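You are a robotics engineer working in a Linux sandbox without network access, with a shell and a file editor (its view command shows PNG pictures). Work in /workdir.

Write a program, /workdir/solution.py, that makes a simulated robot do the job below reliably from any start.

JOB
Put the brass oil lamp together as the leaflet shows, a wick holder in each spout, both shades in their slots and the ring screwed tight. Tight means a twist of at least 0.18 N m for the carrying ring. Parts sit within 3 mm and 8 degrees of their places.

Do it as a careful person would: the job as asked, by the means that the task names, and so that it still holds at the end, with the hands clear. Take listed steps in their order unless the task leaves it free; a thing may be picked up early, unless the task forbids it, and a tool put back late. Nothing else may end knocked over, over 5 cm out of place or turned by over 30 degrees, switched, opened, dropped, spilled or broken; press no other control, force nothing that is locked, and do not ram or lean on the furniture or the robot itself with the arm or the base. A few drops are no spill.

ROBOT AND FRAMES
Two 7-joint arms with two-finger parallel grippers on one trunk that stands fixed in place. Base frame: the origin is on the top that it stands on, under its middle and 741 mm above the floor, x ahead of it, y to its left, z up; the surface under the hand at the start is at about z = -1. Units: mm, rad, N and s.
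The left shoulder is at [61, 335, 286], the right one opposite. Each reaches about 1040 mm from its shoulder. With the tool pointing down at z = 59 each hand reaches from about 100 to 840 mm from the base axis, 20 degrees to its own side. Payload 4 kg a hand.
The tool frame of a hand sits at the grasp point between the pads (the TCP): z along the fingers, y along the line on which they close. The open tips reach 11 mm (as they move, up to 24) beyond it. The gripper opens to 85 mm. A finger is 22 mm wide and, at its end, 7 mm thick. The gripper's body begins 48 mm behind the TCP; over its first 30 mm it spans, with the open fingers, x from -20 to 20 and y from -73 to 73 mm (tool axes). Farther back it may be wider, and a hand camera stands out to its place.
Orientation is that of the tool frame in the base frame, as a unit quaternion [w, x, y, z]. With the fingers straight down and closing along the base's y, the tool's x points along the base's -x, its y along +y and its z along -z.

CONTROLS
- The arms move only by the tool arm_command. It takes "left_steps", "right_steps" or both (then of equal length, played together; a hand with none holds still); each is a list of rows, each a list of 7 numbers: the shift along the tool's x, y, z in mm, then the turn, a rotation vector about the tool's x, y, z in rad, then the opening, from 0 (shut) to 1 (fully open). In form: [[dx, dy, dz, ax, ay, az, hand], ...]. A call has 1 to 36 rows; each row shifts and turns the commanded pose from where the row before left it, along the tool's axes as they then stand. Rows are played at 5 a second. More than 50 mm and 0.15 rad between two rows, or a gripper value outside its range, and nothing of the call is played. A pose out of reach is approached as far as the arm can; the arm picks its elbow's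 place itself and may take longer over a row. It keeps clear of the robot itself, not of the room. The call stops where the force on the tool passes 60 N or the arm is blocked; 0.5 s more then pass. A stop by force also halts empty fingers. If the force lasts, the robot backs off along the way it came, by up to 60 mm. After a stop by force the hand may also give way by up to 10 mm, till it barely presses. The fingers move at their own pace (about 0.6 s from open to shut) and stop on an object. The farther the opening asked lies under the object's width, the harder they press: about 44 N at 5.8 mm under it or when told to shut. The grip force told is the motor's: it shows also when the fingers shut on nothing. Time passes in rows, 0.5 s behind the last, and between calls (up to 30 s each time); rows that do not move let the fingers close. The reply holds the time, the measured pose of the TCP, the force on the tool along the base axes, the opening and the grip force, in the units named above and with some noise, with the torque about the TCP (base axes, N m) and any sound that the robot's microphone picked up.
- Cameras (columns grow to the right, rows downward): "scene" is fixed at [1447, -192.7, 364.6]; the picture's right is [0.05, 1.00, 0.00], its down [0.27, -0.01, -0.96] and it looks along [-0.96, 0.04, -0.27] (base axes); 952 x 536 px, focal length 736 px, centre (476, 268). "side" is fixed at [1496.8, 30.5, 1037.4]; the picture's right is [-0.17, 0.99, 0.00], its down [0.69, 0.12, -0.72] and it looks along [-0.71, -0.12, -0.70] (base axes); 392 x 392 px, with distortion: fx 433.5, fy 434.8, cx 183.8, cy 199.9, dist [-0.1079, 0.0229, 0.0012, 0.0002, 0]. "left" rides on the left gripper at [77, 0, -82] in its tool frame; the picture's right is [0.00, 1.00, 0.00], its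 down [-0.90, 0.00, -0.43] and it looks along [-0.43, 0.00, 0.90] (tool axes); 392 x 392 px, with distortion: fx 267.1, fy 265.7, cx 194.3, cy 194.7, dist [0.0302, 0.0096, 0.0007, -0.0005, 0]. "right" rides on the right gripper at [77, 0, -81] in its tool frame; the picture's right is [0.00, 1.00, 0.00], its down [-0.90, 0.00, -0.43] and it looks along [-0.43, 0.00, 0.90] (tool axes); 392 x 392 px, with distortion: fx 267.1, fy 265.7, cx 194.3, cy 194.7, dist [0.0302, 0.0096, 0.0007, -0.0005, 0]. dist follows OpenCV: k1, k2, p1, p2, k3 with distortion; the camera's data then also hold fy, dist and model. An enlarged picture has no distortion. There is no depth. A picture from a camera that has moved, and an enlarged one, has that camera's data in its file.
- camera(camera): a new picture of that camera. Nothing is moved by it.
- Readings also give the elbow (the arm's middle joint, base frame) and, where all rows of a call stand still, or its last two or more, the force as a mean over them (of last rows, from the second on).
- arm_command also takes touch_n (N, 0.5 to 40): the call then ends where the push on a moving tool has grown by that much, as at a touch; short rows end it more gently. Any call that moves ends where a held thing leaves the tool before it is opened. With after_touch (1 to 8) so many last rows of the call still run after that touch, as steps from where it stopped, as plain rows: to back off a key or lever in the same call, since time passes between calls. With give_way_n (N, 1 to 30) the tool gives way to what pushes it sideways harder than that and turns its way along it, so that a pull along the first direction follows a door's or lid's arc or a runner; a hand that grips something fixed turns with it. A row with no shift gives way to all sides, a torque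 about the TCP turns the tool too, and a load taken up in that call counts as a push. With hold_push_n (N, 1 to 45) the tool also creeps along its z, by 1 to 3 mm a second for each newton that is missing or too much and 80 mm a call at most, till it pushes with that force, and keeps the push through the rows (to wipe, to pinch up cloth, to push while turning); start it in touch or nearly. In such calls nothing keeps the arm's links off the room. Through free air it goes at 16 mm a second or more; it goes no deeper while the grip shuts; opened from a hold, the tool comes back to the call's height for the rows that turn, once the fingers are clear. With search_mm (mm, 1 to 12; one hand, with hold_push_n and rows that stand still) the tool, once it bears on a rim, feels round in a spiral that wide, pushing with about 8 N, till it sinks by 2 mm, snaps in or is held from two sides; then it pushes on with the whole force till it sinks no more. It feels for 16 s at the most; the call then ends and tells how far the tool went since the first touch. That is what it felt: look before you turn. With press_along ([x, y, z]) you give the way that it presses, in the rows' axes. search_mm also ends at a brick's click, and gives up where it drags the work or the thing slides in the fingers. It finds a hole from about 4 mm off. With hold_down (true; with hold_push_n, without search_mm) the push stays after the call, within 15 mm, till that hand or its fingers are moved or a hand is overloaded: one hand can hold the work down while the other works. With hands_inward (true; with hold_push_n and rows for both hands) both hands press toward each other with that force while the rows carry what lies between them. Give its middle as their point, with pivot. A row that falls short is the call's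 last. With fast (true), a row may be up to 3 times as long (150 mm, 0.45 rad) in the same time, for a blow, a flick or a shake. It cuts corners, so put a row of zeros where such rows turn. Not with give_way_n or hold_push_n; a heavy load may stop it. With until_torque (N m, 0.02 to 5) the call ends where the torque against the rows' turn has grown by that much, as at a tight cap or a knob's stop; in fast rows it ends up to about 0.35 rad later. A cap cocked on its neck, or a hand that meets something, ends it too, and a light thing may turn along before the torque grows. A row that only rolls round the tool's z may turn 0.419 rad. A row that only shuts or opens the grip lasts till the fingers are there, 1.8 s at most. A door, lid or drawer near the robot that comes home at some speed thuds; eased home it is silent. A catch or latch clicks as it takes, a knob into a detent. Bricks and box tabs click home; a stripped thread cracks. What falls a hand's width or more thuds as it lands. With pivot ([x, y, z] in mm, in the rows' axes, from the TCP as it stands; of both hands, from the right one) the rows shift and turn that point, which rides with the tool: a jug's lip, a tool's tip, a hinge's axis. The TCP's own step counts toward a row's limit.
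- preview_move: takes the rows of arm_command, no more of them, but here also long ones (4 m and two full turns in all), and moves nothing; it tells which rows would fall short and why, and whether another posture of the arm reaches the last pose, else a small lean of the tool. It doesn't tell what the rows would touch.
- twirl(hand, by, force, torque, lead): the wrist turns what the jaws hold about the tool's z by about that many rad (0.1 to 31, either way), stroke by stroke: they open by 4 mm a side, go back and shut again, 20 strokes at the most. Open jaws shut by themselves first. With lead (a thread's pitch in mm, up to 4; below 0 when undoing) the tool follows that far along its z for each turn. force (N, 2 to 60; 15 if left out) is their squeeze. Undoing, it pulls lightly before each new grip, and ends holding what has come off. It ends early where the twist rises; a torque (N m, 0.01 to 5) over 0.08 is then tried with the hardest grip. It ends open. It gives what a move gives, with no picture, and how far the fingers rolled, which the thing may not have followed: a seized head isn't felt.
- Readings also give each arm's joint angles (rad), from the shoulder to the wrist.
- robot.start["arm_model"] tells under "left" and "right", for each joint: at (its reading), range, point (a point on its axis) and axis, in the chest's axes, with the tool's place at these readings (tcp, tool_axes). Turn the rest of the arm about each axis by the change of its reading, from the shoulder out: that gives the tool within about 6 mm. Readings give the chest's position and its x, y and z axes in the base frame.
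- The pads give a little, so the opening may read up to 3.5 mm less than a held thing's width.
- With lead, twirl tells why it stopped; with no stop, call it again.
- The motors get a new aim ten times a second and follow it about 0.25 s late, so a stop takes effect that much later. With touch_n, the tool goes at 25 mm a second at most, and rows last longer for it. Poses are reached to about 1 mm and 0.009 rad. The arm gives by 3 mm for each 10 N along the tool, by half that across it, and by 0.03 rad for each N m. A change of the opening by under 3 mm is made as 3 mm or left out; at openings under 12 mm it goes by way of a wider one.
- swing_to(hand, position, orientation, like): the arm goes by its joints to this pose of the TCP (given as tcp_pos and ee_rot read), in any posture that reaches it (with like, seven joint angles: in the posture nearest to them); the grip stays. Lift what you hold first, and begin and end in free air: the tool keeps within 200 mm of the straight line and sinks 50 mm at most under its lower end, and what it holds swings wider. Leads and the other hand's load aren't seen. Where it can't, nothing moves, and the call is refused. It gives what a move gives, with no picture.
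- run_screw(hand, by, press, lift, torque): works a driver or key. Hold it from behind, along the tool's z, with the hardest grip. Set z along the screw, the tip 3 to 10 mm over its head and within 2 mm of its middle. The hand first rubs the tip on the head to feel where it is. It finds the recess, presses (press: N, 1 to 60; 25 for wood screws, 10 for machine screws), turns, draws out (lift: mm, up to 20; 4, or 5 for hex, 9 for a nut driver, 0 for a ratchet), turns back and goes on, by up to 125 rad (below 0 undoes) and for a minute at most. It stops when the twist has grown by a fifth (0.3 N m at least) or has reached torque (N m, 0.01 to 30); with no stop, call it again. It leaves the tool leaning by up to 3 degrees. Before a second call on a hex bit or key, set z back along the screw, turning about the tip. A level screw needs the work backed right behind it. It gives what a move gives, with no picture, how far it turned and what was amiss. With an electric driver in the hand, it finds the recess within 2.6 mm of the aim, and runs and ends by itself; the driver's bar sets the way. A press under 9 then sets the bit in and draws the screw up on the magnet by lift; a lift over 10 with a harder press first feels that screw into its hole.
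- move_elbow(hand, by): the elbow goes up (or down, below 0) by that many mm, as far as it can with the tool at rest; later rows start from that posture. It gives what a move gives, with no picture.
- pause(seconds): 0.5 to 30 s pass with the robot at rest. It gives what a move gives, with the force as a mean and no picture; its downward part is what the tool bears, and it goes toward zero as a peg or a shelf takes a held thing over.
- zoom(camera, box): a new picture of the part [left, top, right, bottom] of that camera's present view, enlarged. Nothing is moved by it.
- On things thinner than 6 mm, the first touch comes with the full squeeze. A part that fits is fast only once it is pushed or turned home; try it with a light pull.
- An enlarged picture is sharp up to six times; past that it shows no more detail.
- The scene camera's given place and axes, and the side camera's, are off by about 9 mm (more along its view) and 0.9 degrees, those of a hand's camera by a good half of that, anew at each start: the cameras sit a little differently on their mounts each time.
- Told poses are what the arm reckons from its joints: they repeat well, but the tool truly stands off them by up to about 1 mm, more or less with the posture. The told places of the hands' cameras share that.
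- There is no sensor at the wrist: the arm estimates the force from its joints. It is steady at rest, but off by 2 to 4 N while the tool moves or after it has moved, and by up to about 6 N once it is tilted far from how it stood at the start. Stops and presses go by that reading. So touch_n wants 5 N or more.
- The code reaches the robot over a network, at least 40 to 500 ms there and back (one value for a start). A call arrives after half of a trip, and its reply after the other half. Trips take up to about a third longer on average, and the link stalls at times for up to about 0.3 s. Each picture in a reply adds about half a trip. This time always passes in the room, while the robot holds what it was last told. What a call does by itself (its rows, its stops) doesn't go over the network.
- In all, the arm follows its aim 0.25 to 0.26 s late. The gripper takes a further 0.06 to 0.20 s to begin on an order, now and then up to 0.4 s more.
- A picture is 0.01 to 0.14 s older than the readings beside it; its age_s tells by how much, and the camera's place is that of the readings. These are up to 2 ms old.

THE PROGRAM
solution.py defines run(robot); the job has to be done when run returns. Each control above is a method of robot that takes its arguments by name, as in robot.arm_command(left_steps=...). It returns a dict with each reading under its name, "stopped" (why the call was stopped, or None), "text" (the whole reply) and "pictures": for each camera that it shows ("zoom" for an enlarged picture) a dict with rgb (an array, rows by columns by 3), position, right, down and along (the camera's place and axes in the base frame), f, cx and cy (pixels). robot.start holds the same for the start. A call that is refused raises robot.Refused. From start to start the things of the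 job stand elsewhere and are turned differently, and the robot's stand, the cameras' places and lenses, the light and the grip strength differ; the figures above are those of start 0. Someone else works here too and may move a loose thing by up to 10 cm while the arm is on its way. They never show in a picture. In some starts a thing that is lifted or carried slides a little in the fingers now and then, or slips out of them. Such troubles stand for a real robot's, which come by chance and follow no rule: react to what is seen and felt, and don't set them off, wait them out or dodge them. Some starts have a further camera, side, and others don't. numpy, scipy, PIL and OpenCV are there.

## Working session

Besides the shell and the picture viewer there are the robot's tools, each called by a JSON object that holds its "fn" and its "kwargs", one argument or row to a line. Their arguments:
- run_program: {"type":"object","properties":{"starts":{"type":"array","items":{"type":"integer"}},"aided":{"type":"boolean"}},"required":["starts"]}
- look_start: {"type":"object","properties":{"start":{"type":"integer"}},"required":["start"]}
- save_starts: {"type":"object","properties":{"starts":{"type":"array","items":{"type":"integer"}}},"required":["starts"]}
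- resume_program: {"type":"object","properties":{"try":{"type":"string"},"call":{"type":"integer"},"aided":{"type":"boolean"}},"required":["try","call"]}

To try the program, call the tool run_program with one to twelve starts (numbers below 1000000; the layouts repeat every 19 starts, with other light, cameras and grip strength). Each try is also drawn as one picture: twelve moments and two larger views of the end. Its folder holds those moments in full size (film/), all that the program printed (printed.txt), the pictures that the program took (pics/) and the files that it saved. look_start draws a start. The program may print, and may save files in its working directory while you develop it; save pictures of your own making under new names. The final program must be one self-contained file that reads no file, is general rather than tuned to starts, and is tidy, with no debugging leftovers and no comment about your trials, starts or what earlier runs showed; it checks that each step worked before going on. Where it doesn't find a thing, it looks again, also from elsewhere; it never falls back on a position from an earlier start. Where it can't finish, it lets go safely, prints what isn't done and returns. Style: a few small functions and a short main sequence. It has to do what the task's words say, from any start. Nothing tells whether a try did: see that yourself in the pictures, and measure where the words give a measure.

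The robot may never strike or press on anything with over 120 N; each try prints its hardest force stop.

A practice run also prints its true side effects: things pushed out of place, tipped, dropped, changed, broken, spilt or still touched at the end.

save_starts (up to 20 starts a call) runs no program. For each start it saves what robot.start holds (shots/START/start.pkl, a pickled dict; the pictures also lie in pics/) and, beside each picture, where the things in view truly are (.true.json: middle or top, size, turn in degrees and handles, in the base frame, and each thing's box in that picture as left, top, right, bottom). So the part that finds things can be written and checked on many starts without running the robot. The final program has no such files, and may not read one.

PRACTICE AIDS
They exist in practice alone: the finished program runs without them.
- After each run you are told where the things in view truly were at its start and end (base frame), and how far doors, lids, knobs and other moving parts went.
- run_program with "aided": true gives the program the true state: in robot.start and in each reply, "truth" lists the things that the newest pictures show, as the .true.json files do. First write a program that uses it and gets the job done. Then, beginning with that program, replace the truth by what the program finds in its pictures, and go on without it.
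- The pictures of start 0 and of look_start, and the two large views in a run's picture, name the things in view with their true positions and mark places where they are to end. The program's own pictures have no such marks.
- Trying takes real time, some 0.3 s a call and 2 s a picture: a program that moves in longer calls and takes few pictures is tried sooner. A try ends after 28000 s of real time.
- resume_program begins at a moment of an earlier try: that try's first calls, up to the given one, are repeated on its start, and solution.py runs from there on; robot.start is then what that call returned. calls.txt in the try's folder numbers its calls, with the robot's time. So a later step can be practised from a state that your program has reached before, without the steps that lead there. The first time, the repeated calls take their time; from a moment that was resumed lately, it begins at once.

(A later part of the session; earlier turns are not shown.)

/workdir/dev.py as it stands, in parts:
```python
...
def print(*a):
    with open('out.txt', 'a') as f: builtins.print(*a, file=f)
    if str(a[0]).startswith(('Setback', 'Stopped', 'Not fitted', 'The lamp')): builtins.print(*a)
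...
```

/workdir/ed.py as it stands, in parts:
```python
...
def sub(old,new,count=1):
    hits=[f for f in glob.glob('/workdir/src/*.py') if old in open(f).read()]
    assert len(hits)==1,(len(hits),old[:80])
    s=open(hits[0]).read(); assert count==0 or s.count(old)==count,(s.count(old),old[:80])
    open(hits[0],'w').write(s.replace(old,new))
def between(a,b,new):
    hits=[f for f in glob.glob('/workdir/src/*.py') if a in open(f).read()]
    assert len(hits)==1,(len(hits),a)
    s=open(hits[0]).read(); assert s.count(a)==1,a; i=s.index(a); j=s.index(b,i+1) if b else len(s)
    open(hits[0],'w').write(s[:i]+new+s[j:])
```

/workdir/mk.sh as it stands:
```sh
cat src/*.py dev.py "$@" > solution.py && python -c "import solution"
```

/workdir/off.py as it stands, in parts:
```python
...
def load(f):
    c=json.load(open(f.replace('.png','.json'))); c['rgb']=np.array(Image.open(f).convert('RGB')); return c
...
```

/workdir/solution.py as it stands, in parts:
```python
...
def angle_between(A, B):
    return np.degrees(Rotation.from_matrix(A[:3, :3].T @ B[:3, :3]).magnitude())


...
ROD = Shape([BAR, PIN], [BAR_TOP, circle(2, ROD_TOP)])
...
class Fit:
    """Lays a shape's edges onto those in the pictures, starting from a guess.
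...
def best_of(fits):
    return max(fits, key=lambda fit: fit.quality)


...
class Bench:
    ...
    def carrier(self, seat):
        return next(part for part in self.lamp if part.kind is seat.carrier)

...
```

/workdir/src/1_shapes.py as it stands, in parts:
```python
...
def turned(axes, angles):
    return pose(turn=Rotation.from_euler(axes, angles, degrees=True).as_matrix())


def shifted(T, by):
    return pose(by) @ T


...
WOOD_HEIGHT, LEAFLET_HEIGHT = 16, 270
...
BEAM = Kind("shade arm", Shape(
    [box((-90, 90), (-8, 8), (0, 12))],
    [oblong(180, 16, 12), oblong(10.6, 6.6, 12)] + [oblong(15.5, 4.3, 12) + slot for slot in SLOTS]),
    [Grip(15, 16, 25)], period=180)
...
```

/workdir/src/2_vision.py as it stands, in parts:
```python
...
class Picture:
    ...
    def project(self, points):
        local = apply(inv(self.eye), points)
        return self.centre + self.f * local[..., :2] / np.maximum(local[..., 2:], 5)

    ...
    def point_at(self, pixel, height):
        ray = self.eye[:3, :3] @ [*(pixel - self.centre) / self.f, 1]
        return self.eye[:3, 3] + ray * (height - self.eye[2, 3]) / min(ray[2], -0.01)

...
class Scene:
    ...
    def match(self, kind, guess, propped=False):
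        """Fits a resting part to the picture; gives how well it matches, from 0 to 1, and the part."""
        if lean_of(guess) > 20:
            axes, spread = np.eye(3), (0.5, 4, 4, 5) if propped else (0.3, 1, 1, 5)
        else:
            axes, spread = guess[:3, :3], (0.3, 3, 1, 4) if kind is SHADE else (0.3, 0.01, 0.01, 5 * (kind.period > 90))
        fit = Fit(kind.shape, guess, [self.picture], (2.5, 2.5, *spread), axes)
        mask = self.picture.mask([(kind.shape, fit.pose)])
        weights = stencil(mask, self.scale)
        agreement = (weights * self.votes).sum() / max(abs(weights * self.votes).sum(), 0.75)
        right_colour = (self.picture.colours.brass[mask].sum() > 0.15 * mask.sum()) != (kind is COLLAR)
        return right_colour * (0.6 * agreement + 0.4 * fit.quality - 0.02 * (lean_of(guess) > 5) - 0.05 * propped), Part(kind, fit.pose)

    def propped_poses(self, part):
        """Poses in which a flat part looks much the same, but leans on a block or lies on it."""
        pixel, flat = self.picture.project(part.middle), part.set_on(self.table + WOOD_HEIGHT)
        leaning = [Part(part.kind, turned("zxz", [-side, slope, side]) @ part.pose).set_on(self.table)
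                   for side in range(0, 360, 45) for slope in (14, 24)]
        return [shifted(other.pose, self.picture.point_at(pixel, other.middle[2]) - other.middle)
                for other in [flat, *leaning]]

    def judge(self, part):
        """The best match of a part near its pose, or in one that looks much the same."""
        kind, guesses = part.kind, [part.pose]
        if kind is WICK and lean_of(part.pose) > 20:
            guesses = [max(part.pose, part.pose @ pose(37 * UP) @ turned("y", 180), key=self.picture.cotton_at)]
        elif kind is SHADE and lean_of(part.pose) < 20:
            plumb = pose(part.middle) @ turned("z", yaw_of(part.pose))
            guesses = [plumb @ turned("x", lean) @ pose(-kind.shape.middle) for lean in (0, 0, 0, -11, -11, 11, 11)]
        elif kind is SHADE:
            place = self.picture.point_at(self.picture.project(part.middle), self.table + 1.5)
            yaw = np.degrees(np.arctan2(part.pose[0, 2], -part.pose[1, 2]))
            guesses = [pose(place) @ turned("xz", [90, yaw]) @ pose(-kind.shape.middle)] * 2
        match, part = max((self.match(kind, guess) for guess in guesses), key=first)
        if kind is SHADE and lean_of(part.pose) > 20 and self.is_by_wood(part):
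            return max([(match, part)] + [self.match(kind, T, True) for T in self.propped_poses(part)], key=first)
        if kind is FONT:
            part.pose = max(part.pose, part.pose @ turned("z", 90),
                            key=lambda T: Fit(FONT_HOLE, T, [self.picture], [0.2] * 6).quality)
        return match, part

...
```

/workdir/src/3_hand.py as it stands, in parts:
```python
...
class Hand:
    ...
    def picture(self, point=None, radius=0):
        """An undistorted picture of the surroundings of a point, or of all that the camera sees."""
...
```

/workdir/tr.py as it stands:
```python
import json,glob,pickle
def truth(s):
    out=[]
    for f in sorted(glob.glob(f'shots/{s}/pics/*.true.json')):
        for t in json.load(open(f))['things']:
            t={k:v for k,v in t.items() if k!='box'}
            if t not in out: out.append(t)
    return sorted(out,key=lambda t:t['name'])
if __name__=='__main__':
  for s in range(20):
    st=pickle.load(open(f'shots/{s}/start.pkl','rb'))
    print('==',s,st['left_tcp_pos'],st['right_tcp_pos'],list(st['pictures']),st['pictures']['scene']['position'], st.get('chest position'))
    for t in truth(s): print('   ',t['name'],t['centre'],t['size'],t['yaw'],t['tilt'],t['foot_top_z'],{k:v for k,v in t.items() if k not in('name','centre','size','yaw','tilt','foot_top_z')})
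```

```bash
cd /workdir && cat src/5_job.py; cat dev.py inject.py
```

```text
# ---------------------------------------------------------------- moving about

def travel(bench, hand, end):
    room = Room(bench)
    ways = (way for margin in (ROUTE_GAP, 10) for way in room.routes(hand, hand.at, end, hand.opening, hand.load, margin))
    way = next((way for way in ways if hand.can_go(*way)), None)
    if not way:
        raise Setback(f"the {hand.side} hand finds no way")
    hand.follow(way)


def ease(bench, hand):
    """Takes the arm a little away from its limits."""
    def clearance(T):
        return room.clearance(hand, T, hand.opening, hand.load)

    room, start = Room(bench), hand.at
    steps = start @ pose(RANDOM.normal(0, 25, (100, 3))) @ turned("y", RANDOM.normal(0, 10, (100, 1)))
    for T in sorted(steps, key=lambda T: min(hand.strain(T), 20) + abs(angles_of(T)[1]) / 10 - T[2, 3] / 50):
        if min(clearance(T), clearance((start + T) / 2)) >= min(clearance(start), 10) and hand.can_go(T):
            hand.go(T, stride=15)
            break
    hand.raise_elbow()


def rise(bench, hand):
    """Takes the hand up above all things; as far as the arm needs, also more upright and toward its resting place."""
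    for _ in range(6):
        start, (heading, tilt) = hand.at, angles_of(hand.at)
        for inward, upright in sorted(itertools.product((0, 0.15, 0.3, 0.6, 1), (0, 0.5, 1)), key=sum):
            x, y, _ = start[:3, 3] + inward * (hand.rest - start)[:3, 3]
            end = shifted(attitude(heading, tilt * (1 - upright)), (x, y, SAFE_HEIGHT - 20))
            if not hand.is_up() and hand.strain(end) < np.inf:
                with contextlib.suppress(Setback):
                    travel(bench, hand, end)
        if hand.is_up():
            return
        ease(bench, hand)
    raise Setback(f"the {hand.side} hand is boxed in")


def park(bench, hand):
    if not hand.is_parked():
        rise(bench, hand)
        if not hand.swing(hand.rest):
            travel(bench, hand, hand.rest)


def wake(hand):
    """Brings a hand to its resting place and calibrates its camera."""
    for inward in (0, 40, 80):
        top = shifted(hand.at, (-inward, 0, SAFE_HEIGHT - hand.at[2, 3]))
        if hand.can_go(top) and hand.go(top):
            break
    if not hand.swing(hand.rest):
        hand.move(hand.rest)
    for spin in (25, -50, 25):
        if hand.calibrate():
            break
        hand.move(hand.at @ turned("z", spin))


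def survey(bench, hands, scatter):
    """Looks over the whole table; with scatter, from other places than the last time."""
    for hand, other in (hands, hands[::-1]):
        park(bench, other)
        park(bench, hand)
        hand.opening = FULL_OPENING
        for lookout in LOOKOUTS[hand.side]:
            x, y, heading, tilt = lookout + scatter * RANDOM.uniform(-1, 1, 4) * [50, 100, 30, 5]
            with contextlib.suppress(Setback):
                hand.move(shifted(attitude(heading, tilt), (x, y, SAFE_HEIGHT)))
                bench.look_around(hand)


def feel_table(bench, hands):
    """Measures the table's height by a light touch on a free spot."""
    spots = free_spots(bench, hands, Part(BALL, bench.foot.pose))
    for (other, hand), spot in itertools.product((hands, hands[::-1]), spots):
        above = shifted(attitude(0, 0), spot + (bench.table + tip_depth(0) + 10) * UP)
        with contextlib.suppress(Setback):
            park(bench, other)
            hand.set_opening(0)
            travel(bench, hand, above)
            hand.go(shifted(above, -20 * UP), stride=1, touch_n=7)
            error = hand.at[2, 3] - tip_depth(0) - bench.table
            hand.move(shifted(above, 60 * UP))
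            if abs(error) < 7:
                bench.table += error
                bench.loose = [part.set_on(bench.table) for part in bench.loose]
                bench.move_lamp(pose(error * UP))
                return


def sits(bench, hand, seat):
    """Whether the hand's camera, from where it is, sees the seat's part in its place, give or take its carrier's play."""
    part, axis = bench.fitted[seat], bench.foot.pose
    picture = hand.picture(part.middle, min(part.kind.shape.radius, 70) + 20)
    picture.screens += [other.solid for other in bench.lamp if other is not part]
    seen, whole = (len(outline(picture, *part.solid, screens)[0]) for screens in (picture.screens, []))
    fit = best_of(Fit(part.kind.shape, axis @ turned("z", play) @ inv(axis) @ part.pose, [picture], (1.5, 1.5, 1, 2, 2, 3))
                  for play in (0, 0, 0, -3, 3, -6, 6))
    return (seen > max(0.3 * whole, 25) and fit.quality > 0.65
            and lean_of(fit.pose) < 10 and norm(apply(fit.pose - fit.guess, part.kind.shape.middle)) < 5
            and (part.kind is not WICK or picture.cotton_at(fit.pose) > 0.5))


def inspect(bench, hand, seats):
    """Looks at these seats, if need be from all around, and counts just those as done whose parts are seen there."""
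    for seat in seats:
        bench.fitted.setdefault(seat, Part(seat.kind, bench.goal(seat)))
    unseen = [seat for seat in seats if not sits(bench, hand, seat)]
    for place in circle(130, SAFE_HEIGHT - 20, 7) + bench.foot.pose[:3, 3]:
        if unseen:
            with contextlib.suppress(Setback):
                travel(bench, hand, shifted(attitude(hand.bearing_at(pose(place)), 15), place))
                hand.set_opening(FULL_OPENING)
                unseen = [seat for seat in unseen if not sits(bench, hand, seat)]
    for seat in unseen:
        del bench.fitted[seat]


# ---------------------------------------------------------------- taking and placing

def way_in(bench, plan):
    """The way to the part, if the arm can play that and all the rest of the plan."""
    hand, hold, opening = plan.hand, plan.hold, plan.hold.width + JAW_PLAY
    taking, leaving = approach(plan.start @ hold.tool), approach(plan.goal @ hold.tool)
    above = shifted(leaving[2], (plan.seat.depth + 15 if plan.seat else 20) * UP)
    ways = itertools.islice(Room(bench).routes(hand, hand.at, taking[0], opening), 3)
    way = next((way for way in ways if hand.can_go(*way, *taking[1:])), None)
    carries = itertools.islice(Room(bench, plan.part).routes(hand, taking[0], above, hold.width, hold), 3)
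    if way and any(hand.can_go(*way, taking[2], *carry, *leaving[::-1]) for carry in carries):
        return way
    return None


def set_out(bench, hands, options):
    """Brings a hand before the part by the easiest of the plans that works, and gives that plan, if any."""
    options = sorted(options, key=lambda plan: plan.cost)
    for _ in range(min(len(options), 20)):
        plan = options.pop(0)
        hand = plan.hand
        park(bench, hands[hand is hands[0]])
        way = way_in(bench, plan)
        if not way and not hand.is_parked():
            park(bench, hand)
            way = way_in(bench, plan)
        if way:
            hand.opening = plan.hold.width + JAW_PLAY
            hand.follow(way)
            return plan
        options.sort(key=lambda other: other.hand is hand and angle_between(other.start, plan.start) < 20
                     and abs(angles_of(other.hold.tool)[1] - angles_of(plan.hold.tool)[1]) < 15)
    return None


def is_holding(hand):
    return hand.load is not None and abs(hand.reading("grip_width") - hand.load.width) < min(3, hand.load.width / 2)


def take(bench, plan):
    """Looks at the part once more, grips it and lifts it."""
    hand, hold, part = plan.hand, plan.hold, plan.part
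    bench.failed_grasps.append(plan.start @ hold.tool)
    picture = hand.picture(part.middle, part.kind.shape.radius + 45)
    bench.study(picture)
    seen = [other for other in bench.spare(part.kind) if norm(other.middle - part.middle) < 15]
    if not seen:
        raise Setback(f"the {part.kind.name} is no longer there")
    match, part = Scene(picture, bench.table).judge(seen[0].set_on(bench.table))
    bench.loose.remove(seen[0])
    if match < 0.55 or angle_between(nearest_twin(part, plan.start), plan.start) > 15:
        raise Setback(f"the {part.kind.name} is not as it was")
    plan.start = nearest_twin(part, plan.start)
    hover, lifted, grasp = approach(plan.start @ hold.tool)
    hand.move(hover, (hover + lifted) / 2, stride=20)
    if not (hand.can_go(grasp) and hand.go(lifted, grasp, stride=5, touch_n=8)):
        if norm((hand.at - grasp)[:3, 3]) > 3:
            hand.move(hover, stride=15)
            raise Setback(f"the hand did not get to the {part.kind.name}")
        hand.go(shifted(hand.at, 1.5 * UP))
    hand.set_opening(0)
    hand.load, hold.tool = hold, inv(plan.start) @ hand.at
    if is_holding(hand):
        hand.go(shifted(hand.at, 15 * UP), hover, stride=12)
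    elif part.kind is BEAM and 10 < hand.reading("grip_width") < 14:
        bench.loose.append(Part(BEAM_ON_EDGE, plan.start))
    if not is_holding(hand):
        raise Setback(f"the {part.kind.name} is not in the hand")
    bench.failed_grasps.pop()


def let_go(hand):
    """Opens the hand and draws it back."""
    hand.set_opening(hand.load.width + JAW_PLAY)
    hand.load = None
    hover, lifted, _ = approach(hand.at)
    hand.move(lifted, hover, stride=15)


def held_part(hand):
    return Part(hand.load.kind, hand.at @ inv(hand.load.tool))


def look_in_hand(hand):
    """Measures how the part sits in the fingers."""
    if not is_holding(hand):
        raise Setback(f"the {hand.load.kind.name} has slipped out")
    part, axes = held_part(hand), hand.at[:3, :3]
    picture = hand.picture(part.middle, min(part.kind.shape.radius, 55) + 10)
    steady = best_of(Fit(*part.solid, [picture], (1.5, 1, 0.7, 0.5, 0.5, 0.5), axes) for _ in range(2))
    slid = best_of(Fit(*part.solid, [picture], (4, 1, 4, 2, 6, 2), axes) for _ in range(5))
    fit = slid if slid.quality > steady.quality + (0.15 if part.kind is SHADE else 0.06) else steady
    hand.load.tool = inv(nearest_twin(Part(part.kind, fit.pose), part.pose)) @ hand.at


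def peeking_pose(bench, hand, seat, goal):
    """A tool pose near the seat from which the camera sees past the held part to where it has to go in."""
    room, hold, grip = Room(bench), hand.load, fingers(hand.load.width)
    above = shifted(goal, (seat.depth + 15) * UP) @ hold.tool
    heights = (0, ROD_SHOULDER - ROD_TOP) if seat.carrier is FOOT else (0,)
    mouth = goal[:3, 3] + np.vstack([circle(10, seat.depth + height, 12) for height in heights])
    rated = []
    for back, side, up in itertools.product(range(0, 70, 12), (0, -15, 15, -30, 30), (0, 20, 40)):
        T = shifted(above, apply(turned("z", angles_of(above)[0]), (-back, side, up)))
        screens = [(hold.kind.shape, T @ inv(hold.tool)), (grip, T)]
        hidden = np.any([shape.hides(at, mouth, (T @ hand.mount)[:3, 3]) for shape, at in screens], axis=0)
        rated.append((300 * hidden.mean() + norm([back, side, up]) + hand.strain(T), T))
    clear = (T for _, T in sorted(rated, key=first) if room.clearance(hand, T, hold.width, hold) > 5)
    return next(clear, above)


def look_at_seat(bench, hand, seat):
    """Measures where the part that carries the seat stands now."""
    carrier = bench.carrier(seat)
    picture = hand.picture(apply(bench.goal(seat), (seat.depth - 8) * UP), 25 if seat.carrier is FOOT else 45)
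    picture.screens += [part.solid for part in [held_part(hand)] + bench.lamp if part is not carrier]
    if seat.carrier is FOOT:
        fit = best_of(Fit(ROD, carrier.pose @ turned("z", yaw), [picture], (2, 2, 0.3, 0.2, 0.2, 6))
                      for yaw in (0, 0, *range(0, 180, 15)))
    else:
        fit = best_of(Fit(*carrier.solid, [picture], (2, 2, 0.3, 0.3, 0.3, 4)) for _ in range(5))
    if fit.quality < 0.5:
        raise Setback("the lamp is not where it was")
    found = nearest_twin(Part(carrier.kind, fit.pose), carrier.pose)
    mouth, ahead = apply(found, seat.place + seat.depth * UP), found[:2, 0]
    if seat.carrier is FOOT and bench.fitted and angle_between(found, carrier.pose) < 8:
        ahead = ahead + carrier.pose[:2, 0]  # the bar is too small for one look to tell its turn well
    found = turned("z", np.degrees(np.arctan2(ahead[1], ahead[0])))
    found[:3, 3] = [*(mouth - apply(found, seat.place))[:2], carrier.pose[2, 3]]
    beyond_play = angle_between(found, carrier.pose) > 7
    bench.move_lamp(found @ inv(carrier.pose) if beyond_play else pose((found - carrier.pose)[:3, 3]))
    carrier.pose = found


def line_up(bench, hand, seat, like):
    """Brings the held part just above its seat, and gives the pose that it is to end in."""
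    goal = nearest_twin(Part(seat.kind, bench.goal(seat)), like)
    travel(bench, hand, peeking_pose(bench, hand, seat, goal))
    look_in_hand(hand)
    look_at_seat(bench, hand, seat)
    goal = nearest_twin(Part(seat.kind, bench.goal(seat)), held_part(hand).pose)
    hand.settle(shifted(goal, (seat.depth + 6) * UP) @ hand.load.tool)
    return goal


def lower(hand, height, stride):
    """Lowers the held part straight to a height; tells whether it got there without a touch."""
    drop = held_part(hand).pose[2, 3] - height
    return drop < 0.5 or hand.go(shifted(hand.at, -drop * UP), stride=stride, touch_n=7)


def slide_home(hand, seat, goal, spiral):
    """Lowers the part onto its seat, feeling for the way where it catches; tells whether it got there."""
    bottom = goal[2, 3]
    stages = [(bottom + max(seat.depth - 22, 7), 2), (bottom + 7, 5), (bottom + seat.release, 1.5)]
    for _ in range(4):
        all(lower(hand, height, stride) for height, stride in stages)
        caught_at = held_part(hand).pose[2, 3]
        if caught_at < bottom + seat.leeway or not is_holding(hand):
            break
        hand.stay(2, search_mm=spiral, hold_push_n=10, press_along=(-hand.at[2, :3]).tolist())
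        if held_part(hand).pose[2, 3] > caught_at - 1.5:
            break
    return is_holding(hand) and held_part(hand).pose[2, 3] < bottom + seat.leeway


def put_down(bench, hand, goal):
    """Stands the held part on the table."""
    travel(bench, hand, shifted(goal, 20 * UP) @ hand.load.tool)
    look_in_hand(hand)
    hand.move(shifted(goal, 8 * UP) @ hand.load.tool, stride=10)
    lower(hand, goal[2, 3] - 3, 1.5)
    bench.loose.append(Part(hand.load.kind, goal))
    let_go(hand)


def tip_over(bench, hand, goal):
    """Leans the shade arm, which lay on its side, so far on the table that it falls flat as the fingers draw back."""
    travel(bench, hand, shifted(goal, 20 * UP) @ hand.load.tool)
    lower(hand, goal[2, 3] - 3, 1.5)
    bench.loose.append(Part(BEAM, pose(goal[:3, 3]) @ turned("z", yaw_of(goal))).set_on(bench.table))
    hand.set_opening(hand.load.width + 4)
    hand.load = None
    hand.move(hand.at @ pose((0, 0, -70)), stride=6)


def unload(bench, hand):
    """Frees the hand, leaving what it still holds on the table."""
    if is_holding(hand):
        kind, spots = hand.load.kind, free_spots(bench, [hand], held_part(hand))
        for lean, spot in itertools.product(kind.leans[:2], spots):
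            goals = [twin for T in resting_poses(bench, kind, lean, spot) for twin in kind.twins(T)[:24 if lean else 1]]
            for _, goal in stations(Room(bench), hand, hand.load, goals) if is_holding(hand) else []:
                if is_holding(hand):
                    with contextlib.suppress(Setback):
                        put_down(bench, hand, goal)
    if hand.load and not is_holding(hand):
        let_go(hand)


# ---------------------------------------------------------------- the ring

TIGHT = 0.27


def release_twist(hand):
    """Opens the hand, and gives the twist that it had on the ring until then."""
    hand.stay(2)
    twisting = hand.reading("moment")[2]
    hand.opening = 55
    hand.stay(6)
    return twisting - hand.reading("moment")[2]


def screw_tight(hand):
    """Turns the ring, which sits on the thread, by half turns; tells whether the twist shows that it is tight."""
    axis = hand.at[:3, 3] - 2 * UP
    for stroke in range(24):
        before = hand.at
        if hand.roll(hand.twist_at(before) + 95, hold_push_n=6 if stroke < 12 else 20, until_torque=0.33):
            axis[:2] = (before + hand.at)[:2, 3] / 2
        else:
            hand.roll(10)
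        if release_twist(hand) > TIGHT:
            return True
        if hand.twist_at(hand.at) < -70:
            hand.roll(-180)
        hand.go(shifted(attitude(angles_of(hand.at)[0], 0), axis))
        hand.set_opening(0)
        if not is_holding(hand):
            break
    return False


# ---------------------------------------------------------------- the job

def fit_part(bench, plan):
    """Brings the held part to its seat and makes sure that it sits there."""
    hand, seat = plan.hand, plan.seat
    for spiral in (2, 3.5, 5):
        goal = line_up(bench, hand, seat, plan.goal)
        if slide_home(hand, seat, goal, spiral) or not is_holding(hand):
            break
        hand.move(shifted(hand.at, (goal[2, 3] + seat.depth + 15 - held_part(hand).pose[2, 3]) * UP), stride=10)
    else:
        raise Setback(f"the {seat.kind.name} does not go home")
    tight = seat.kind is RING and is_holding(hand) and screw_tight(hand)
    bench.fitted[seat] = Part(seat.kind, pose(goal[:3, 3], held_part(hand).pose[:3, :3]) if tight else goal)
    let_go(hand)
    if seat.kind is not RING:
        inspect(bench, hand, [seat])
    elif not tight:
        del bench.fitted[seat]
    if seat not in bench.fitted:
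        raise Setback(f"the {seat.kind.name} does not sit in its place")


def advance(bench, hands, seat):
    """Fits a part to the seat if one can be brought there; else moves one, or its neighbour, to a better place."""
    tries = (set_out(bench, hands, [plan for plan in options if plan.cost < limit])
             for limit in (30, np.inf) for options in choices(bench, hands, seat))
    plan = next(filter(None, tries), None)
    if not plan:
        raise Setback(f"the {seat.kind.name} cannot be taken where it is")
    take(bench, plan)
    if plan.seat:
        fit_part(bench, plan)
    elif plan.part.kind is BEAM_ON_EDGE:
        tip_over(bench, plan.hand, plan.goal)
    else:
        put_down(bench, plan.hand, plan.goal)
    plan.hand.raise_elbow()


def recover(bench, hands):
    """Frees the hand that was at work, takes it up and looks how things stand now."""
    for hand in hands:
        with contextlib.suppress(Setback):
            unload(bench, hand)
        with contextlib.suppress(Setback):
            rise(bench, hand)
            if not hand.load and not hand.is_parked():
                hand.set_opening(FULL_OPENING)
                bench.look_around(hand)


def work_on(bench, hands, seat, afresh):
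    """One attempt at a step, or a new look over the table; then a check of what may have fallen off the lamp."""
    if any(hand.load for hand in hands):
        raise Setback("a hand is not free")
    doubtful = []
    if afresh or not bench.spare(seat.kind):
        survey(bench, hands, scatter=1)
        doubtful = [seat] if bench.missing(seat.kind) and seat.kind is not RING else []
    else:
        advance(bench, hands, seat)
    if not bench.open_seats or any(hand.heard_fall for hand in hands):
        hands[0].heard_fall = hands[1].heard_fall = False
        doubtful += [seat for seat in bench.fitted if seat.carrier is not FOOT]
    inspect(bench, min(hands, key=Hand.is_parked), doubtful)


def prepare(bench, hands):
    """Calibrates the cameras, finds the parts and measures the table."""
    for hand in hands:
        wake(hand)
    for scatter in (0, 1, 1):
        if not bench.foot or any(map(bench.missing, KINDS)):
            survey(bench, hands, scatter)
    if not bench.foot:
        raise Setback("the lamp's foot is nowhere to be seen")
    feel_table(bench, hands)


def assemble(bench, hands):
    """Works on the first step that is not done, until all are or one has failed too often."""
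    attempts = collections.Counter()
    while bench.open_seats and attempts[bench.open_seats[0]] < 14:
        seat = bench.open_seats[0]
        attempts[seat] += 1
        try:
            work_on(bench, hands, seat, afresh=attempts[seat] % 4 == 0)
        except Setback as setback:
            print(f"Setback: {setback}.")
            recover(bench, hands)


def run(robot):
    hands, bench = [Hand(robot, "left"), Hand(robot, "right")], Bench()
    try:
        prepare(bench, hands)
        assemble(bench, hands)
        for hand in hands:
            park(bench, hand)
    except Setback as setback:
        print(f"Stopped: {setback}.")
    undone = ", ".join(seat.kind.name for seat in bench.open_seats)
    print(f"Not fitted: {undone}." if undone else "The lamp is put together.")


import pickle, time, builtins, traceback
np.set_printoptions(precision=2, suppress=True, linewidth=200)
LOG, T0 = [], time.time()
def print(*a):
    with open('out.txt', 'a') as f: builtins.print(*a, file=f)
    if str(a[0]).startswith(('Setback', 'Stopped', 'Not fitted', 'The lamp')): builtins.print(*a)
def show(T): return f"{T[:3,3]} {Rotation.from_matrix(T[:3,:3]).as_euler('ZYX',degrees=True)}"
_picture = Hand.picture
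def picture(self, *a, **k):
    p = _picture(self, *a, **k); p.n = len(LOG)
    LOG.append(dict(png=cv2.imencode('.png', p.rgb.astype(np.uint8))[1], f=p.f, cx=p.centre[0]+.5, cy=p.centre[1]+.5, eye=p.eye, at=self.at, side=self.side,
                    w=float(self.reading('grip_width')), q=self.reading('joint angles'), tag=traceback.extract_stack()[-2].name, t=self.reply['t'], fits=[], truth=self.robot.truth))
    return p
Hand.picture = picture
class Spy:
    def __init__(s, robot): s.robot, s.start, s.Refused, s.n, s.truth = robot, robot.start, robot.Refused, 0, None
    def __getattr__(s, name):
        def call(**k):
            s.n += 1
            try: r = getattr(s.robot, name)(**k)
            except s.Refused as e: print(f'#{s.n}', name, 'REFUSED', str(e)[:200]); raise
            if name == 'zoom': s.truth = r.get('truth')
            elif name == 'preview_move':
                if 'every row is in reach' not in r['text']: print(f'#{s.n} preview', len(list(k.values())[0]), r['text'][:230].replace('\n', ' '))
            else:
                h = k.get('hand') or ('left' if 'left_steps' in k else 'right')
                ex = [l[:260] for l in r['text'].split('\n') if not l.startswith(('t:', 'left_', 'right_', 'chest', 'hardest', 'stops so')) and 'joints allow' not in l]
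                T = pose(r[h+'_tcp_pos'], Rotation.from_quat(np.roll(r[h+'_ee_rot'], -1)).as_matrix())
                who = [f.name for f in traceback.extract_stack()[:-1] if f.name not in ('play', 'go', 'move')][-1]
                print(f'#{s.n} t{r["t"]}', who, h[0], show(T), 'w', r[h+'_grip_width'], 'F', r[h+'_ft_force'], 'Mz', r[h+'_moment'][2], 'q', np.round(r[h+'_joint angles'], 1), *ex)
            return r
        return call
_run = run
def run(robot):
    try: _run(Spy(robot))
    except Exception: print(traceback.format_exc()); builtins.print(traceback.format_exc()[-150:])
    finally:
        pickle.dump(LOG, open('log.pkl', 'wb')); print('real', round(time.time()-T0), 'cpu', round(time.process_time()))
_Fit = Fit.__init__
def _fit(self, shape, guess, pictures, *a, **k):
    _Fit(self, shape, guess, pictures, *a, **k)
    name = next((n for n, v in globals().items() if v is shape or isinstance(v, Kind) and v.shape is shape), None)
    if hasattr(pictures[0], 'n'): LOG[pictures[0].n]['fits'].append((name, self.pose, self.quality, guess))
Fit.__init__ = _fit
def safe(f, *a):
    try: return f and f(*a)
    except Exception as e: print('   hook error', repr(e))
def hook(name, before=None, after=None):
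    f = globals()[name]
    def g(*a, **k):
        s = safe(before, *a)
        try: r = f(*a, **k)
        except Setback as e: print('   !!', name, e); raise
        safe(after, r, s, *a)
        return r
    globals()[name] = g
def nearest_truth(hand, part):
    mid = apply(part.pose, part.kind.shape.bounds[0, 4:6].mean() * UP)
    ts = [t for t in hand.robot.truth or [] if part.kind.name in t['name']]
    if not ts: return ''
    t = min(ts, key=lambda t: norm(mid - t['centre']))
    return f"err {mid - t['centre']} true yaw {t['yaw']} tilt {t['tilt']}"
def quals(): return f"pic {len(LOG)-1} q {np.array([f[2] for f in LOG[-1]['fits']][-14:])}"
hook('survey', after=lambda r, s, b, h, *a: print('   table', round(b.table, 1), 'foot', b.foot and show(b.foot.pose), 'missing', [k.name for k in KINDS if b.missing(k)], [(p.kind.name[:5], *p.middle[:2].round().astype(int).tolist(), round(lean_of(p.pose))) for p in b.loose]))
hook('advance', before=lambda b, h, seat: print('==', seat.kind.name, show(b.spare(seat.kind)[0].pose), 'cpu', round(time.process_time()), 'call', h[0].robot.n))
hook('sits', after=lambda r, s, b, h, seat: print('   sits', seat.kind.name, r, show(inv(b.fitted[seat].pose) @ max(LOG[-1]['fits'], key=lambda f: f[2])[1]), nearest_truth(h, b.fitted[seat]), quals()))
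hook('feel_table', before=lambda b, h: b.table, after=lambda r, s, b, h: print('   felt table', round(s, 1), '->', round(b.table, 1)))
hook('release_twist', after=lambda r, s, h: print('   twist', round(r, 2)))
hook('screw_tight', after=lambda r, s, h: print('   tight', r))
hook('set_out', before=lambda b, h, o: print('   plans', len(o)), after=lambda r, s, *a: r and print('   plan', r.part.kind.name, 'fit' if r.seat else 'aside', round(r.cost), r.hand.side, 'take', angles_of(r.start @ r.hold.tool), 'leave', angles_of(r.goal @ r.hold.tool), 'w', r.hold.width, inv(r.hold.tool)[:3, 3]))
hook('take', after=lambda r, s, b, plan: print('   took', show(plan.start), nearest_truth(plan.hand, Part(plan.part.kind, plan.start)), quals()))
def _inhand(r, s, hand):
    m = hand.load.kind.shape.middle; A, B = inv(s), inv(hand.load.tool)
    print('   in hand moved', apply(B, m) - apply(A, m), Rotation.from_matrix(B[:3, :3] @ A[:3, :3].T).as_rotvec(degrees=True), nearest_truth(hand, held_part(hand)), quals())
hook('look_in_hand', before=lambda hand: hand.load.tool, after=_inhand)
hook('look_at_seat', before=lambda b, h, seat: b.goal(seat), after=lambda r, s, b, h, seat: print('   seat', show(b.goal(seat)), 'moved', (b.goal(seat) - s)[:2, 3], round(angle_between(s, b.goal(seat)), 1), nearest_truth(h, b.carrier(seat)), quals()))
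hook('slide_home', after=lambda r, s, hand, seat, goal, sp: print('   home', r, (held_part(hand).pose - goal)[:3, 3]))

# practice only: lets parts fall after the lift, to exercise the recovery
_go, DROPPED = Hand.go, []
def go(self, *way, **k):
    global DICE
    if k.get('stride') == 12 and self.load:
        if 'DICE' not in globals(): DICE = np.random.default_rng(int(abs(self.robot.start['pictures']['scene']['position'][0]) * 100) + SEED)
        kind = self.load.kind
        if kind not in DROPPED and DICE.random() < CHANCE.get(kind.name, 0.3) and kind is not BEAM_ON_EDGE:
            DROPPED.append(kind); u = DICE.uniform(0.4, 1); T = way[0] * (1 - u) + way[1] * u
            if kind is BEAM and DICE.random() < 0.7 and T[1, 3] > -290 and T[0, 3] < 700: T = T @ inv(self.load.tool) @ turned('x', 50) @ self.load.tool
            if self.can_go(way[0], T):
                _go(self, way[0], T, **k); print('   INJECT', kind.name)
                self.set_opening(self.load.width + 5); self.stay(2); self.set_opening(0)
                return False
    return _go(self, *way, **k)
Hand.go = go
SEED, CHANCE = 0, {'shade': 0.7, 'wick holder': 0.5, 'shade arm': 0.4, 'font': 0.2}
```

```bash
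cd /workdir && cat /tmp/t2.py; ls /tmp/*.pkl; cat ed.py; cat ev.sh; tail -5 /tmp/mock6/out.txt | cut -c1-300; grep -n "sits\|INJECT\|Setback" /tmp/mock6/out.txt | cut -c1-250 | head -20
```

```text
import sys; sys.path.insert(0,'/workdir')
from off import *
from tr import truth
_,ly=pickle.load(open('/tmp/shades.pkl','rb')); last=None
for r,i,c in ly:
    p=pic_of(c); t=[t for t in c['truth'] if t['name']=='lamp shade' and t['tilt']>30][0]; s=int(r.split('start')[1])
    table=[x for x in truth(s) if 'foot' in x['name']][0]['centre'][2]-105.5
    u=p.project(t['centre'])
    if not p.holds(u,60): continue
    if r!=last: print('\n',r,end=': '); last=r
    sc=Scene(p,table); pa=[q for q in sc.suspects() if q[int(u[1]),int(u[0])]]
    part=pa and sc.identify(pa[0],KINDS)
    print(f"p{i}", f"{part.kind.name[:3]} e{norm(apply(part.pose,34.25*UP)-t['centre']):.1f} t{lean_of(part.pose):.0f}/{t['tilt']} r{np.degrees(np.arcsin(part.pose[2,0])):.0f}" if part else ('none' if pa else 'nopatch'),end=' | ')
/tmp/cal_008_start0.pkl
/tmp/cal_008_start1.pkl
/tmp/cal_008_start5.pkl
/tmp/cal_008_start6.pkl
/tmp/chart_0.pkl
/tmp/chart_1.pkl
/tmp/chart_10.pkl
/tmp/chart_11.pkl
/tmp/chart_13.pkl
/tmp/chart_14.pkl
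/tmp/chart_2.pkl
/tmp/chart_3.pkl
/tmp/chart_5.pkl
/tmp/chart_6.pkl
/tmp/chart_7.pkl
/tmp/chart_8.pkl
/tmp/chart_9.pkl
/tmp/rod.pkl
/tmp/shades.pkl
import glob
def sub(old,new,count=1):
    hits=[f for f in glob.glob('/workdir/src/*.py') if old in open(f).read()]
    assert len(hits)==1,(len(hits),old[:80])
    s=open(hits[0]).read(); assert count==0 or s.count(old)==count,(s.count(old),old[:80])
    open(hits[0],'w').write(s.replace(old,new))
def between(a,b,new):
    hits=[f for f in glob.glob('/workdir/src/*.py') if a in open(f).read()]
    assert len(hits)==1,(len(hits),a)
    s=open(hits[0]).read(); assert s.count(a)==1,a; i=s.index(a); j=s.index(b,i+1) if b else len(s)
    open(hits[0],'w').write(s[:i]+new+s[j:])
# sh ev.sh RUN FROMPATTERN N [SKIP]: events only (no moves)
awk -v p="$2" 'index($0,p){f=1} f' runs/$1/out.txt | grep -vE "^#|^   plans|!! advance|^Setback" | tail -n +$((${4:-0}+1)) | head -$3 | sed -E 's/ +/ /g; s/\[ /[/g; s/ \]/]/g; s/([0-9]\.[0-9])[0-9]/\1/g; s/ cpu.*//; s/true yaw/y/; s/ tilt / t/' | cut -c1-${W:-150}
#898 t439 stay r [444.42 -52.94 355.24] [ 35.78 -15.   180.  ] w 85.0 F [0, 0, 0] Mz 0.0 q [0 0 0 0 0 0 0] 
   sits wick holder True [ 0.06 -0.03  1.61] [-2.65 -0.01 -0.21]  pic 123 q [0.9  0.9  0.9  0.9  0.9  0.23 0.22]
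#900 t440 swing r [ 380. -560.  380.] [-30.   0. 180.] w 85.0 F [0, 0, 0] Mz 0.0 q [0 0 0 0 0 0 0] 
The lamp is put together.
real 179 cpu 177
52:   sits vase True [-0.24  0.02  1.42] [ 0.84 -0.01  0.  ]  pic 33 q [0.77 0.77 0.77 0.77 0.77 0.77 0.77]
82:   sits ball True [-0.29  0.01  1.14] [ 2.95 -0.2  -0.05]  pic 37 q [0.99 0.99 0.99 0.99 1.   1.   0.99]
106:   sits font True [-0.12  0.05  0.9 ] [-0.01 -0.39  0.05]  pic 41 q [0.96 0.96 0.96 0.96 0.96 0.96 0.96]
131:   sits wick holder True [-0.09 -0.    1.88] [ 0.23 -0.11 -0.03]  pic 45 q [0.98 0.98 0.98 0.98 0.98 0.2  0.22]
141:   INJECT wick holder
147:Setback: the wick holder is not in the hand.
175:   sits wick holder True [-0.31  0.06  1.77] [-0.15 -0.06  0.06]  pic 52 q [0.98 0.98 0.98 0.98 0.98 0.2  0.21]
207:   sits wick holder True [0.02 0.01 1.77] [-2.91  0.25 -0.04]  pic 56 q [0.9  0.9  0.9  0.91 0.89 0.89 0.12]
233:   sits wick holder True [-0.12  0.02  1.83] [ 2.82 -0.11  0.01]  pic 60 q [0.98 0.98 0.98 0.98 0.99 0.26 0.26]
255:   sits font cover True [-0.11  0.02  1.48] [ 0.85 -0.31 -0.02]  pic 64 q [1. 1. 1. 1. 1. 1. 1.]
281:   sits shade arm True [-0.44  0.71  0.9 ] [0.01 0.54 3.52]  pic 68 q [0.94 1.   1.   0.95 1.   1.   0.95]
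307:   sits spool True [-0.1   0.02  1.67] [-4.31 -0.03  0.02]  pic 72 q [0.96 0.95 0.96 0.95 0.96 0.96 0.96]
335:   sits collar True [-0.25  0.03  1.37] [-3.03 -0.41 -0.  ]  pic 76 q [0.91 0.91 0.91 0.91 0.91 0.91 0.9 ]
351:   INJECT carrying ring
357:Setback: the carrying ring is not in the hand.
481:   INJECT shade
487:Setback: the shade is not in the hand.
508:Setback: the lamp is not where it was.
539:Setback: the lamp is not where it was.
581:   sits shade True [-0.36 -0.56  0.39] [ 0.33  0.06 -0.58]  pic 109 q [0.95 0.93 0.94 0.93 0.95 0.24 0.2 ]
```

```bash
cd /workdir && ls -la /tmp/mock*/out.txt; ls runs | tail -30; python - <<'E'
import glob,re,collections
d=collections.defaultdict(list)
for f in sorted(glob.glob('runs/01[35]*/out.txt')):
    for l in open(f):
        m=re.match(r'   sits (.*?) (True|False) .* q \[(.*)\]',l)
        if m: d[m[1],m[2]].append(max(map(float,m[3].split())))
for k,v in sorted(d.items()): print(k,len(v),sorted(v)[:8] if k[1]=='True' else sorted(v)[-8:])
E
```

```text
-rw-r--r-- 1 agent agent 37930 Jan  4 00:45 /tmp/mock0/out.txt
-rw-r--r-- 1 agent agent 40914 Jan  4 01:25 /tmp/mock1/out.txt
-rw-r--r-- 1 agent agent 60852 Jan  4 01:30 /tmp/mock2/out.txt
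-rw-r--r-- 1 agent agent 58521 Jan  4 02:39 /tmp/mock3/out.txt
-rw-r--r-- 1 agent agent 42830 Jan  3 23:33 /tmp/mock4/out.txt
-rw-r--r-- 1 agent agent 61526 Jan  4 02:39 /tmp/mock6/out.txt
-rw-r--r-- 1 agent agent 46488 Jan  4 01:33 /tmp/mock9/out.txt
011_start8
012_start0
012_start1
012_start13
012_start19
012_start5
012_start6
012_start7
013_start1
013_start10
013_start11
013_start13
013_start19
013_start2
013_start3
013_start5
013_start6
013_start7
013_start8
013_start9
015_start10
015_start12
015_start14
015_start15
015_start16
015_start17
015_start18
015_start4
015_start5
015_start6
('ball', 'True') 22 [0.9, 0.91, 0.91, 0.92, 0.92, 0.93, 0.93, 0.93]
('collar', 'True') 18 [0.91, 0.92, 0.94, 0.95, 0.96, 0.96, 0.97, 0.97]
('font', 'True') 22 [0.95, 0.96, 0.96, 0.96, 0.96, 0.97, 0.97, 0.97]
('font cover', 'True') 19 [0.85, 0.87, 0.89, 0.9, 0.91, 0.91, 0.92, 0.95]
('shade', 'False') 18 [0.31, 0.31, 0.32, 0.33, 0.41, 0.48, 0.49, 0.52]
('shade', 'True') 54 [0.56, 0.83, 0.84, 0.9, 0.91, 0.91, 0.91, 0.92]
('shade arm', 'False') 16 [0.26, 0.28, 0.28, 0.29, 0.31, 0.33, 0.4, 0.46]
('shade arm', 'True') 18 [0.96, 0.97, 0.98, 0.98, 0.98, 0.98, 0.99, 0.99]
('spool', 'True') 18 [0.82, 0.84, 0.86, 0.87, 0.88, 0.89, 0.89, 0.89]
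('vase', 'False') 32 [0.39, 0.39, 0.39, 0.39, 0.4, 0.4, 0.41, 0.41]
('vase', 'True') 22 [0.87, 0.87, 0.87, 0.87, 0.87, 0.88, 0.88, 0.88]
('wick holder', 'False') 253 [0.65, 0.65, 0.66, 0.68, 0.69, 0.7, 0.94, 0.97]
('wick holder', 'True') 143 [0.84, 0.85, 0.85, 0.87, 0.88, 0.89, 0.89, 0.9]
```

```bash
cd /workdir && python - <<'E'
import sys; sys.path.insert(0,'/workdir')
from ed import *
sub("(0.5, 4, 4, 5) if propped","(3, 6, 6, 5) if propped")
between("    def propped_poses","    def judge",'''    def propped_poses(self, part):
        """Poses in which a flat part looks much the same, but leans on a block or lies on it."""
        pixel, centred = self.picture.project(part.middle), shifted(part.pose, -part.middle)
        low, high = (self.picture.point_at(pixel, self.table + WOOD_HEIGHT + by) for by in (-4, 1.5))
        leaning = [shifted(turned("zxz", [-side, 17, side]) @ centred, low) for side in range(0, 360, 45)]
        return [shifted(centred, high), *leaning]

''')
E
sh mk.sh; time python /tmp/t2.py
```

```text
 015_start12: p142 sha e12.0 t82/90 r-3 | p171 sha e2.0 t89/90 r-0 | 
 015_start14: p125 sha e1.6 t90/90 r0 | p131 sha e1.9 t88/90 r-0 | p204 sha e1.0 t90/90 r0 | p206 sha e3.0 t88/90 r0 | p208 sha e2.8 t88/90 r0 | p230 sha e2.5 t88/90 r0 | p232 sha e1.7 t88/90 r0 | p234 sha e1.9 t88/90 r0 | p257 sha e2.8 t89/90 r0 | p259 sha e2.5 t88/90 r0 | 
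 015_start15: p148 sha e32.2 t0/86 r0 | p150 sha e50.8 t4/86 r0 | p151 sha e1.1 t86/86 r26 | 
 015_start18: p95 sha e2.5 t74/106 r17 | p99 none | p140 sha e6.5 t99/106 r-1 | p142 sha e3.0 t88/90 r0 | p190 sha e0.6 t90/90 r-0 | p211 sha e1.1 t89/90 r-0 | p235 sha e0.7 t90/90 r-0 | p238 sha e2.1 t88/90 r-0 | 
real	0m34.224s
user	0m34.510s
sys	0m0.314s
```

```bash
cd /workdir && sh mk.sh && (timeout 500 python mock.py 6 2>&1 | tail -3) & (cd /workdir; sleep 5; timeout 500 python mock.py 12 2>&1 | tail -3); wait
```

```text
Setback: the lamp is not where it was.
The lamp is put together.
Setback: the lamp is not where it was.
Setback: the lamp is not where it was.
The lamp is put together.
```

```bash
cd /workdir && for s in 6 12; do grep -n -B7 "^Setback" /tmp/mock$s/out.txt | cut -c1-220 | head -20; done
```

```text
445-   took [262.39  64.22   0.37] [-35.83   0.06  -0.21]  pic 79 q [0.99 0.96 0.99 0.64 0.23 0.34 0.18]
446-#644 t328 follow r [311.5   -0.72 131.9 ] [  6.22   0.04 179.87] w 3 F [0, 0, 0] Mz 0.4 q [0 0 0 0 0 0 0] 
447-#646 t329 follow r [360.25 -65.93 231.9 ] [ 48.27   0.01 179.96] w 3 F [0, 0, 0] Mz 0.4 q [0 0 0 0 0 0 0] 
448-#648 t330 follow r [384.62 -98.53 211.61] [ 69.3   0.  180. ] w 3 F [0, 0, 0] Mz 0.4 q [0 0 0 0 0 0 0] 
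449-   in hand moved [ 0.93  0.   -1.23] [ 0.18 -0.18  0.08]  pic 80 q [0.81 0.81 0.78 0.78 0.82 0.78 0.78]
450-   !! look_at_seat the lamp is not where it was
451-   !! advance the lamp is not where it was
452:Setback: the lamp is not where it was.
--
476-   took [204.9  106.42   0.33] [-36.2   -0.2    0.24]  pic 85 q [0.91 0.9  0.9  0.55 0.28 0.26 0.91]
477-#694 t350 follow r [276.42  24.35 131.86] [   6.     -0.12 -179.86] w 3 F [0, 0, 0] Mz 0.4 q [0 0 0 0 0 0 0] 
478-#696 t351 follow r [348.55 -57.57 211.86] [  48.2    -0.04 -179.95] w 3 F [0, 0, 0] Mz 0.4 q [0 0 0 0 0 0 0] 
479-#698 t352 follow r [384.62 -98.53 211.61] [ 69.3   0.  180. ] w 3 F [0, 0, 0] Mz 0.4 q [0 0 0 0 0 0 0] 
480-   in hand moved [ 0.84  0.06 -1.35] [-0.16 -0.49 -0.03]  pic 86 q [0.78 0.78 0.76 0.76 0.76 0.76 0.76]
481-   !! look_at_seat the lamp is not where it was
482-   !! advance the lamp is not where it was
483:Setback: the lamp is not where it was.
--
506-#739 t370 follow r [ 408.77 -358.01  131.88] [ -10.7    -0.14 -179.95] w 3 F [0, 0, 0] Mz 0.4 q [0 0 0 0 0 0 0] 
507-#741 t371 follow r [ 398.42 -246.8   231.88] [  23.59   -0.08 -179.97] w 3 F [0, 0, 0] Mz 0.4 q [0 0 0 0 0 0 0] 
419-#605 t304 take r [388.94  80.47 128.15] [-48.9    0.01 179.78] w 3 F [0, 0, 0] Mz 0.4 q [0 0 0 0 0 0 0] 
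420-   took [388.59  80.2   -3.39] [-48.9    0.01  -0.22]  pic 77 q [0.95 0.95 0.95 0.95 0.23 0.42 0.92]
421-#608 t305 follow r [362.98 -42.99 208.15] [-22.89   0.01 179.91] w 3 F [0, 0, 0] Mz 0.4 q [0 0 0 0 0 0 0] 
422-#610 t306 follow r [ 345.67 -125.29  208.01] [ -5.56   0.   180.  ] w 3 F [0, 0, 0] Mz 0.4 q [0 0 0 0 0 0 0] 
423-   in hand moved [ 0.55 -0.04 -0.79] [ 0.18 -0.26  0.13]  pic 78 q [1. 1. 1. 1. 1. 1. 1.]
424-   !! look_at_seat the lamp is not where it was
425-   !! advance the lamp is not where it was
426:Setback: the lamp is not where it was.
```

```bash
cd /workdir && python - <<'E'
import pickle,cv2,numpy as np
L=pickle.load(open('/tmp/mock12/log.pkl','rb'))
for i,c in enumerate(L):
    if c['tag']=='look_at_seat' and i>75: print(i,[(f[0],round(f[2],2)) for f in c['fits']])
cv2.imwrite('/tmp/m.png',cv2.resize(cv2.imdecode(L[79]['png'],1)[...,::-1],(400,400)))
E
grep -h "   seat" runs/01[35]*/out.txt | awk '{print $(NF-1)}' | sort | head -20 | tr '\n' ' '
```

```text
76 [('ROD', np.float64(0.9)), ('ROD', np.float64(0.9)), ('ROD', np.float64(0.9)), ('ROD', np.float64(0.89)), ('ROD', np.float64(0.9)), ('ROD', np.float64(0.91)), ('ROD', np.float64(0.89)), ('ROD', np.float64(0.9)), ('ROD', np.float64(0.91)), ('ROD', np.float64(0.91)), ('ROD', np.float64(0.91)), ('ROD', np.float64(0.91)), ('ROD', np.float64(0.89)), ('ROD', np.float64(0.89))]
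79 [('BEAM', np.float64(0.08)), ('BEAM', np.float64(0.09)), ('BEAM', np.float64(0.08)), ('BEAM', np.float64(0.08)), ('BEAM', np.float64(0.09))]
85 [('BEAM', np.float64(1.0)), ('BEAM', np.float64(1.0)), ('BEAM', np.float64(1.0)), ('BEAM', np.float64(1.0)), ('BEAM', np.float64(1.0))]
89 [('BEAM', np.float64(1.0)), ('BEAM', np.float64(1.0)), ('BEAM', np.float64(1.0)), ('BEAM', np.float64(1.0)), ('BEAM', np.float64(1.0))]
0.42 0.52 0.56 0.57 0.57 0.57 0.57 0.59 0.6 0.6 0.61 0.61 0.61 0.61 0.61 0.62 0.62 0.62 0.62 0.62 
```

View /tmp/m.png

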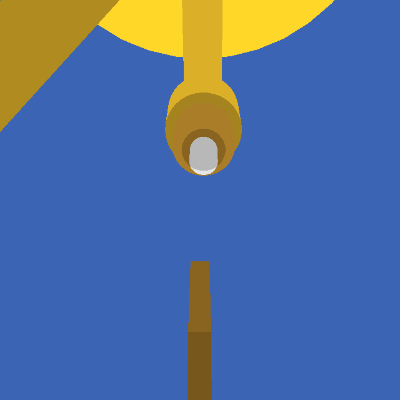

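```bash
cd /workdir && python - <<'E'
import sys; sys.path.insert(0,'/workdir')
from ed import *
sub('''        fit = best_of(Fit(ROD, carrier.pose @ turned("z", yaw), [picture], (2, 2, 0.3, 0.2, 0.2, 6))
                      for yaw in (0, 0, *range(0, 180, 15)))
''','''        bar_shows = seat.depth > 70
        fit = best_of(Fit(ROD, carrier.pose @ turned("z", yaw), [picture], (2, 2, 0.3, 0.2, 0.2, 6 if bar_shows else 2))
                      for yaw in ((0, 0, *range(0, 180, 15)) if bar_shows else (0, 0, 0, -3, 3)))
''')
sub("beyond_play = angle_between(found, carrier.pose) > 7","beyond_play = angle_between(found, carrier.pose) > 7")
E
sh mk.sh; python - <<'E'
import sys; sys.path.insert(0,'/workdir')
import solution as S
for s in S.STEPS: sys.stdout.write(f"{s.kind.name} {s.depth}; ")
E
(timeout 500 python mock.py 6 2>&1 | tail -3) & (cd /workdir; sleep 5; timeout 500 python mock.py 12 2>&1 | tail -3); wait
```

```text
vase 188; ball 146; font 126; wick holder 12; wick holder 12; wick holder 12; wick holder 12; font cover 90; shade arm 76; spool 64; collar 24; carrying ring 12; shade 11; shade 11; The lamp is put together.
The lamp is put together.
```

```bash
cd /workdir && python - <<'E'
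import sys; sys.path.insert(0,'/workdir')
from ed import *
between("        bar_shows =","    else:\n        fit = best_of(Fit(*carrier.solid",'''        turn_known = any(part.kind is BEAM for part in bench.lamp)
        yaws, play = ((0, 0, 0, -3, 3), 2) if turn_known else ((0, 0, *range(0, 180, 15)), 6)
        fit = best_of(Fit(ROD, carrier.pose @ turned("z", yaw), [picture], (2, 2, 0.3, 0.2, 0.2, play)) for yaw in yaws)
''')
E
sh mk.sh; timeout 500 python mock.py 2 2>&1 | tail -3
```

```text
The lamp is put together.
```

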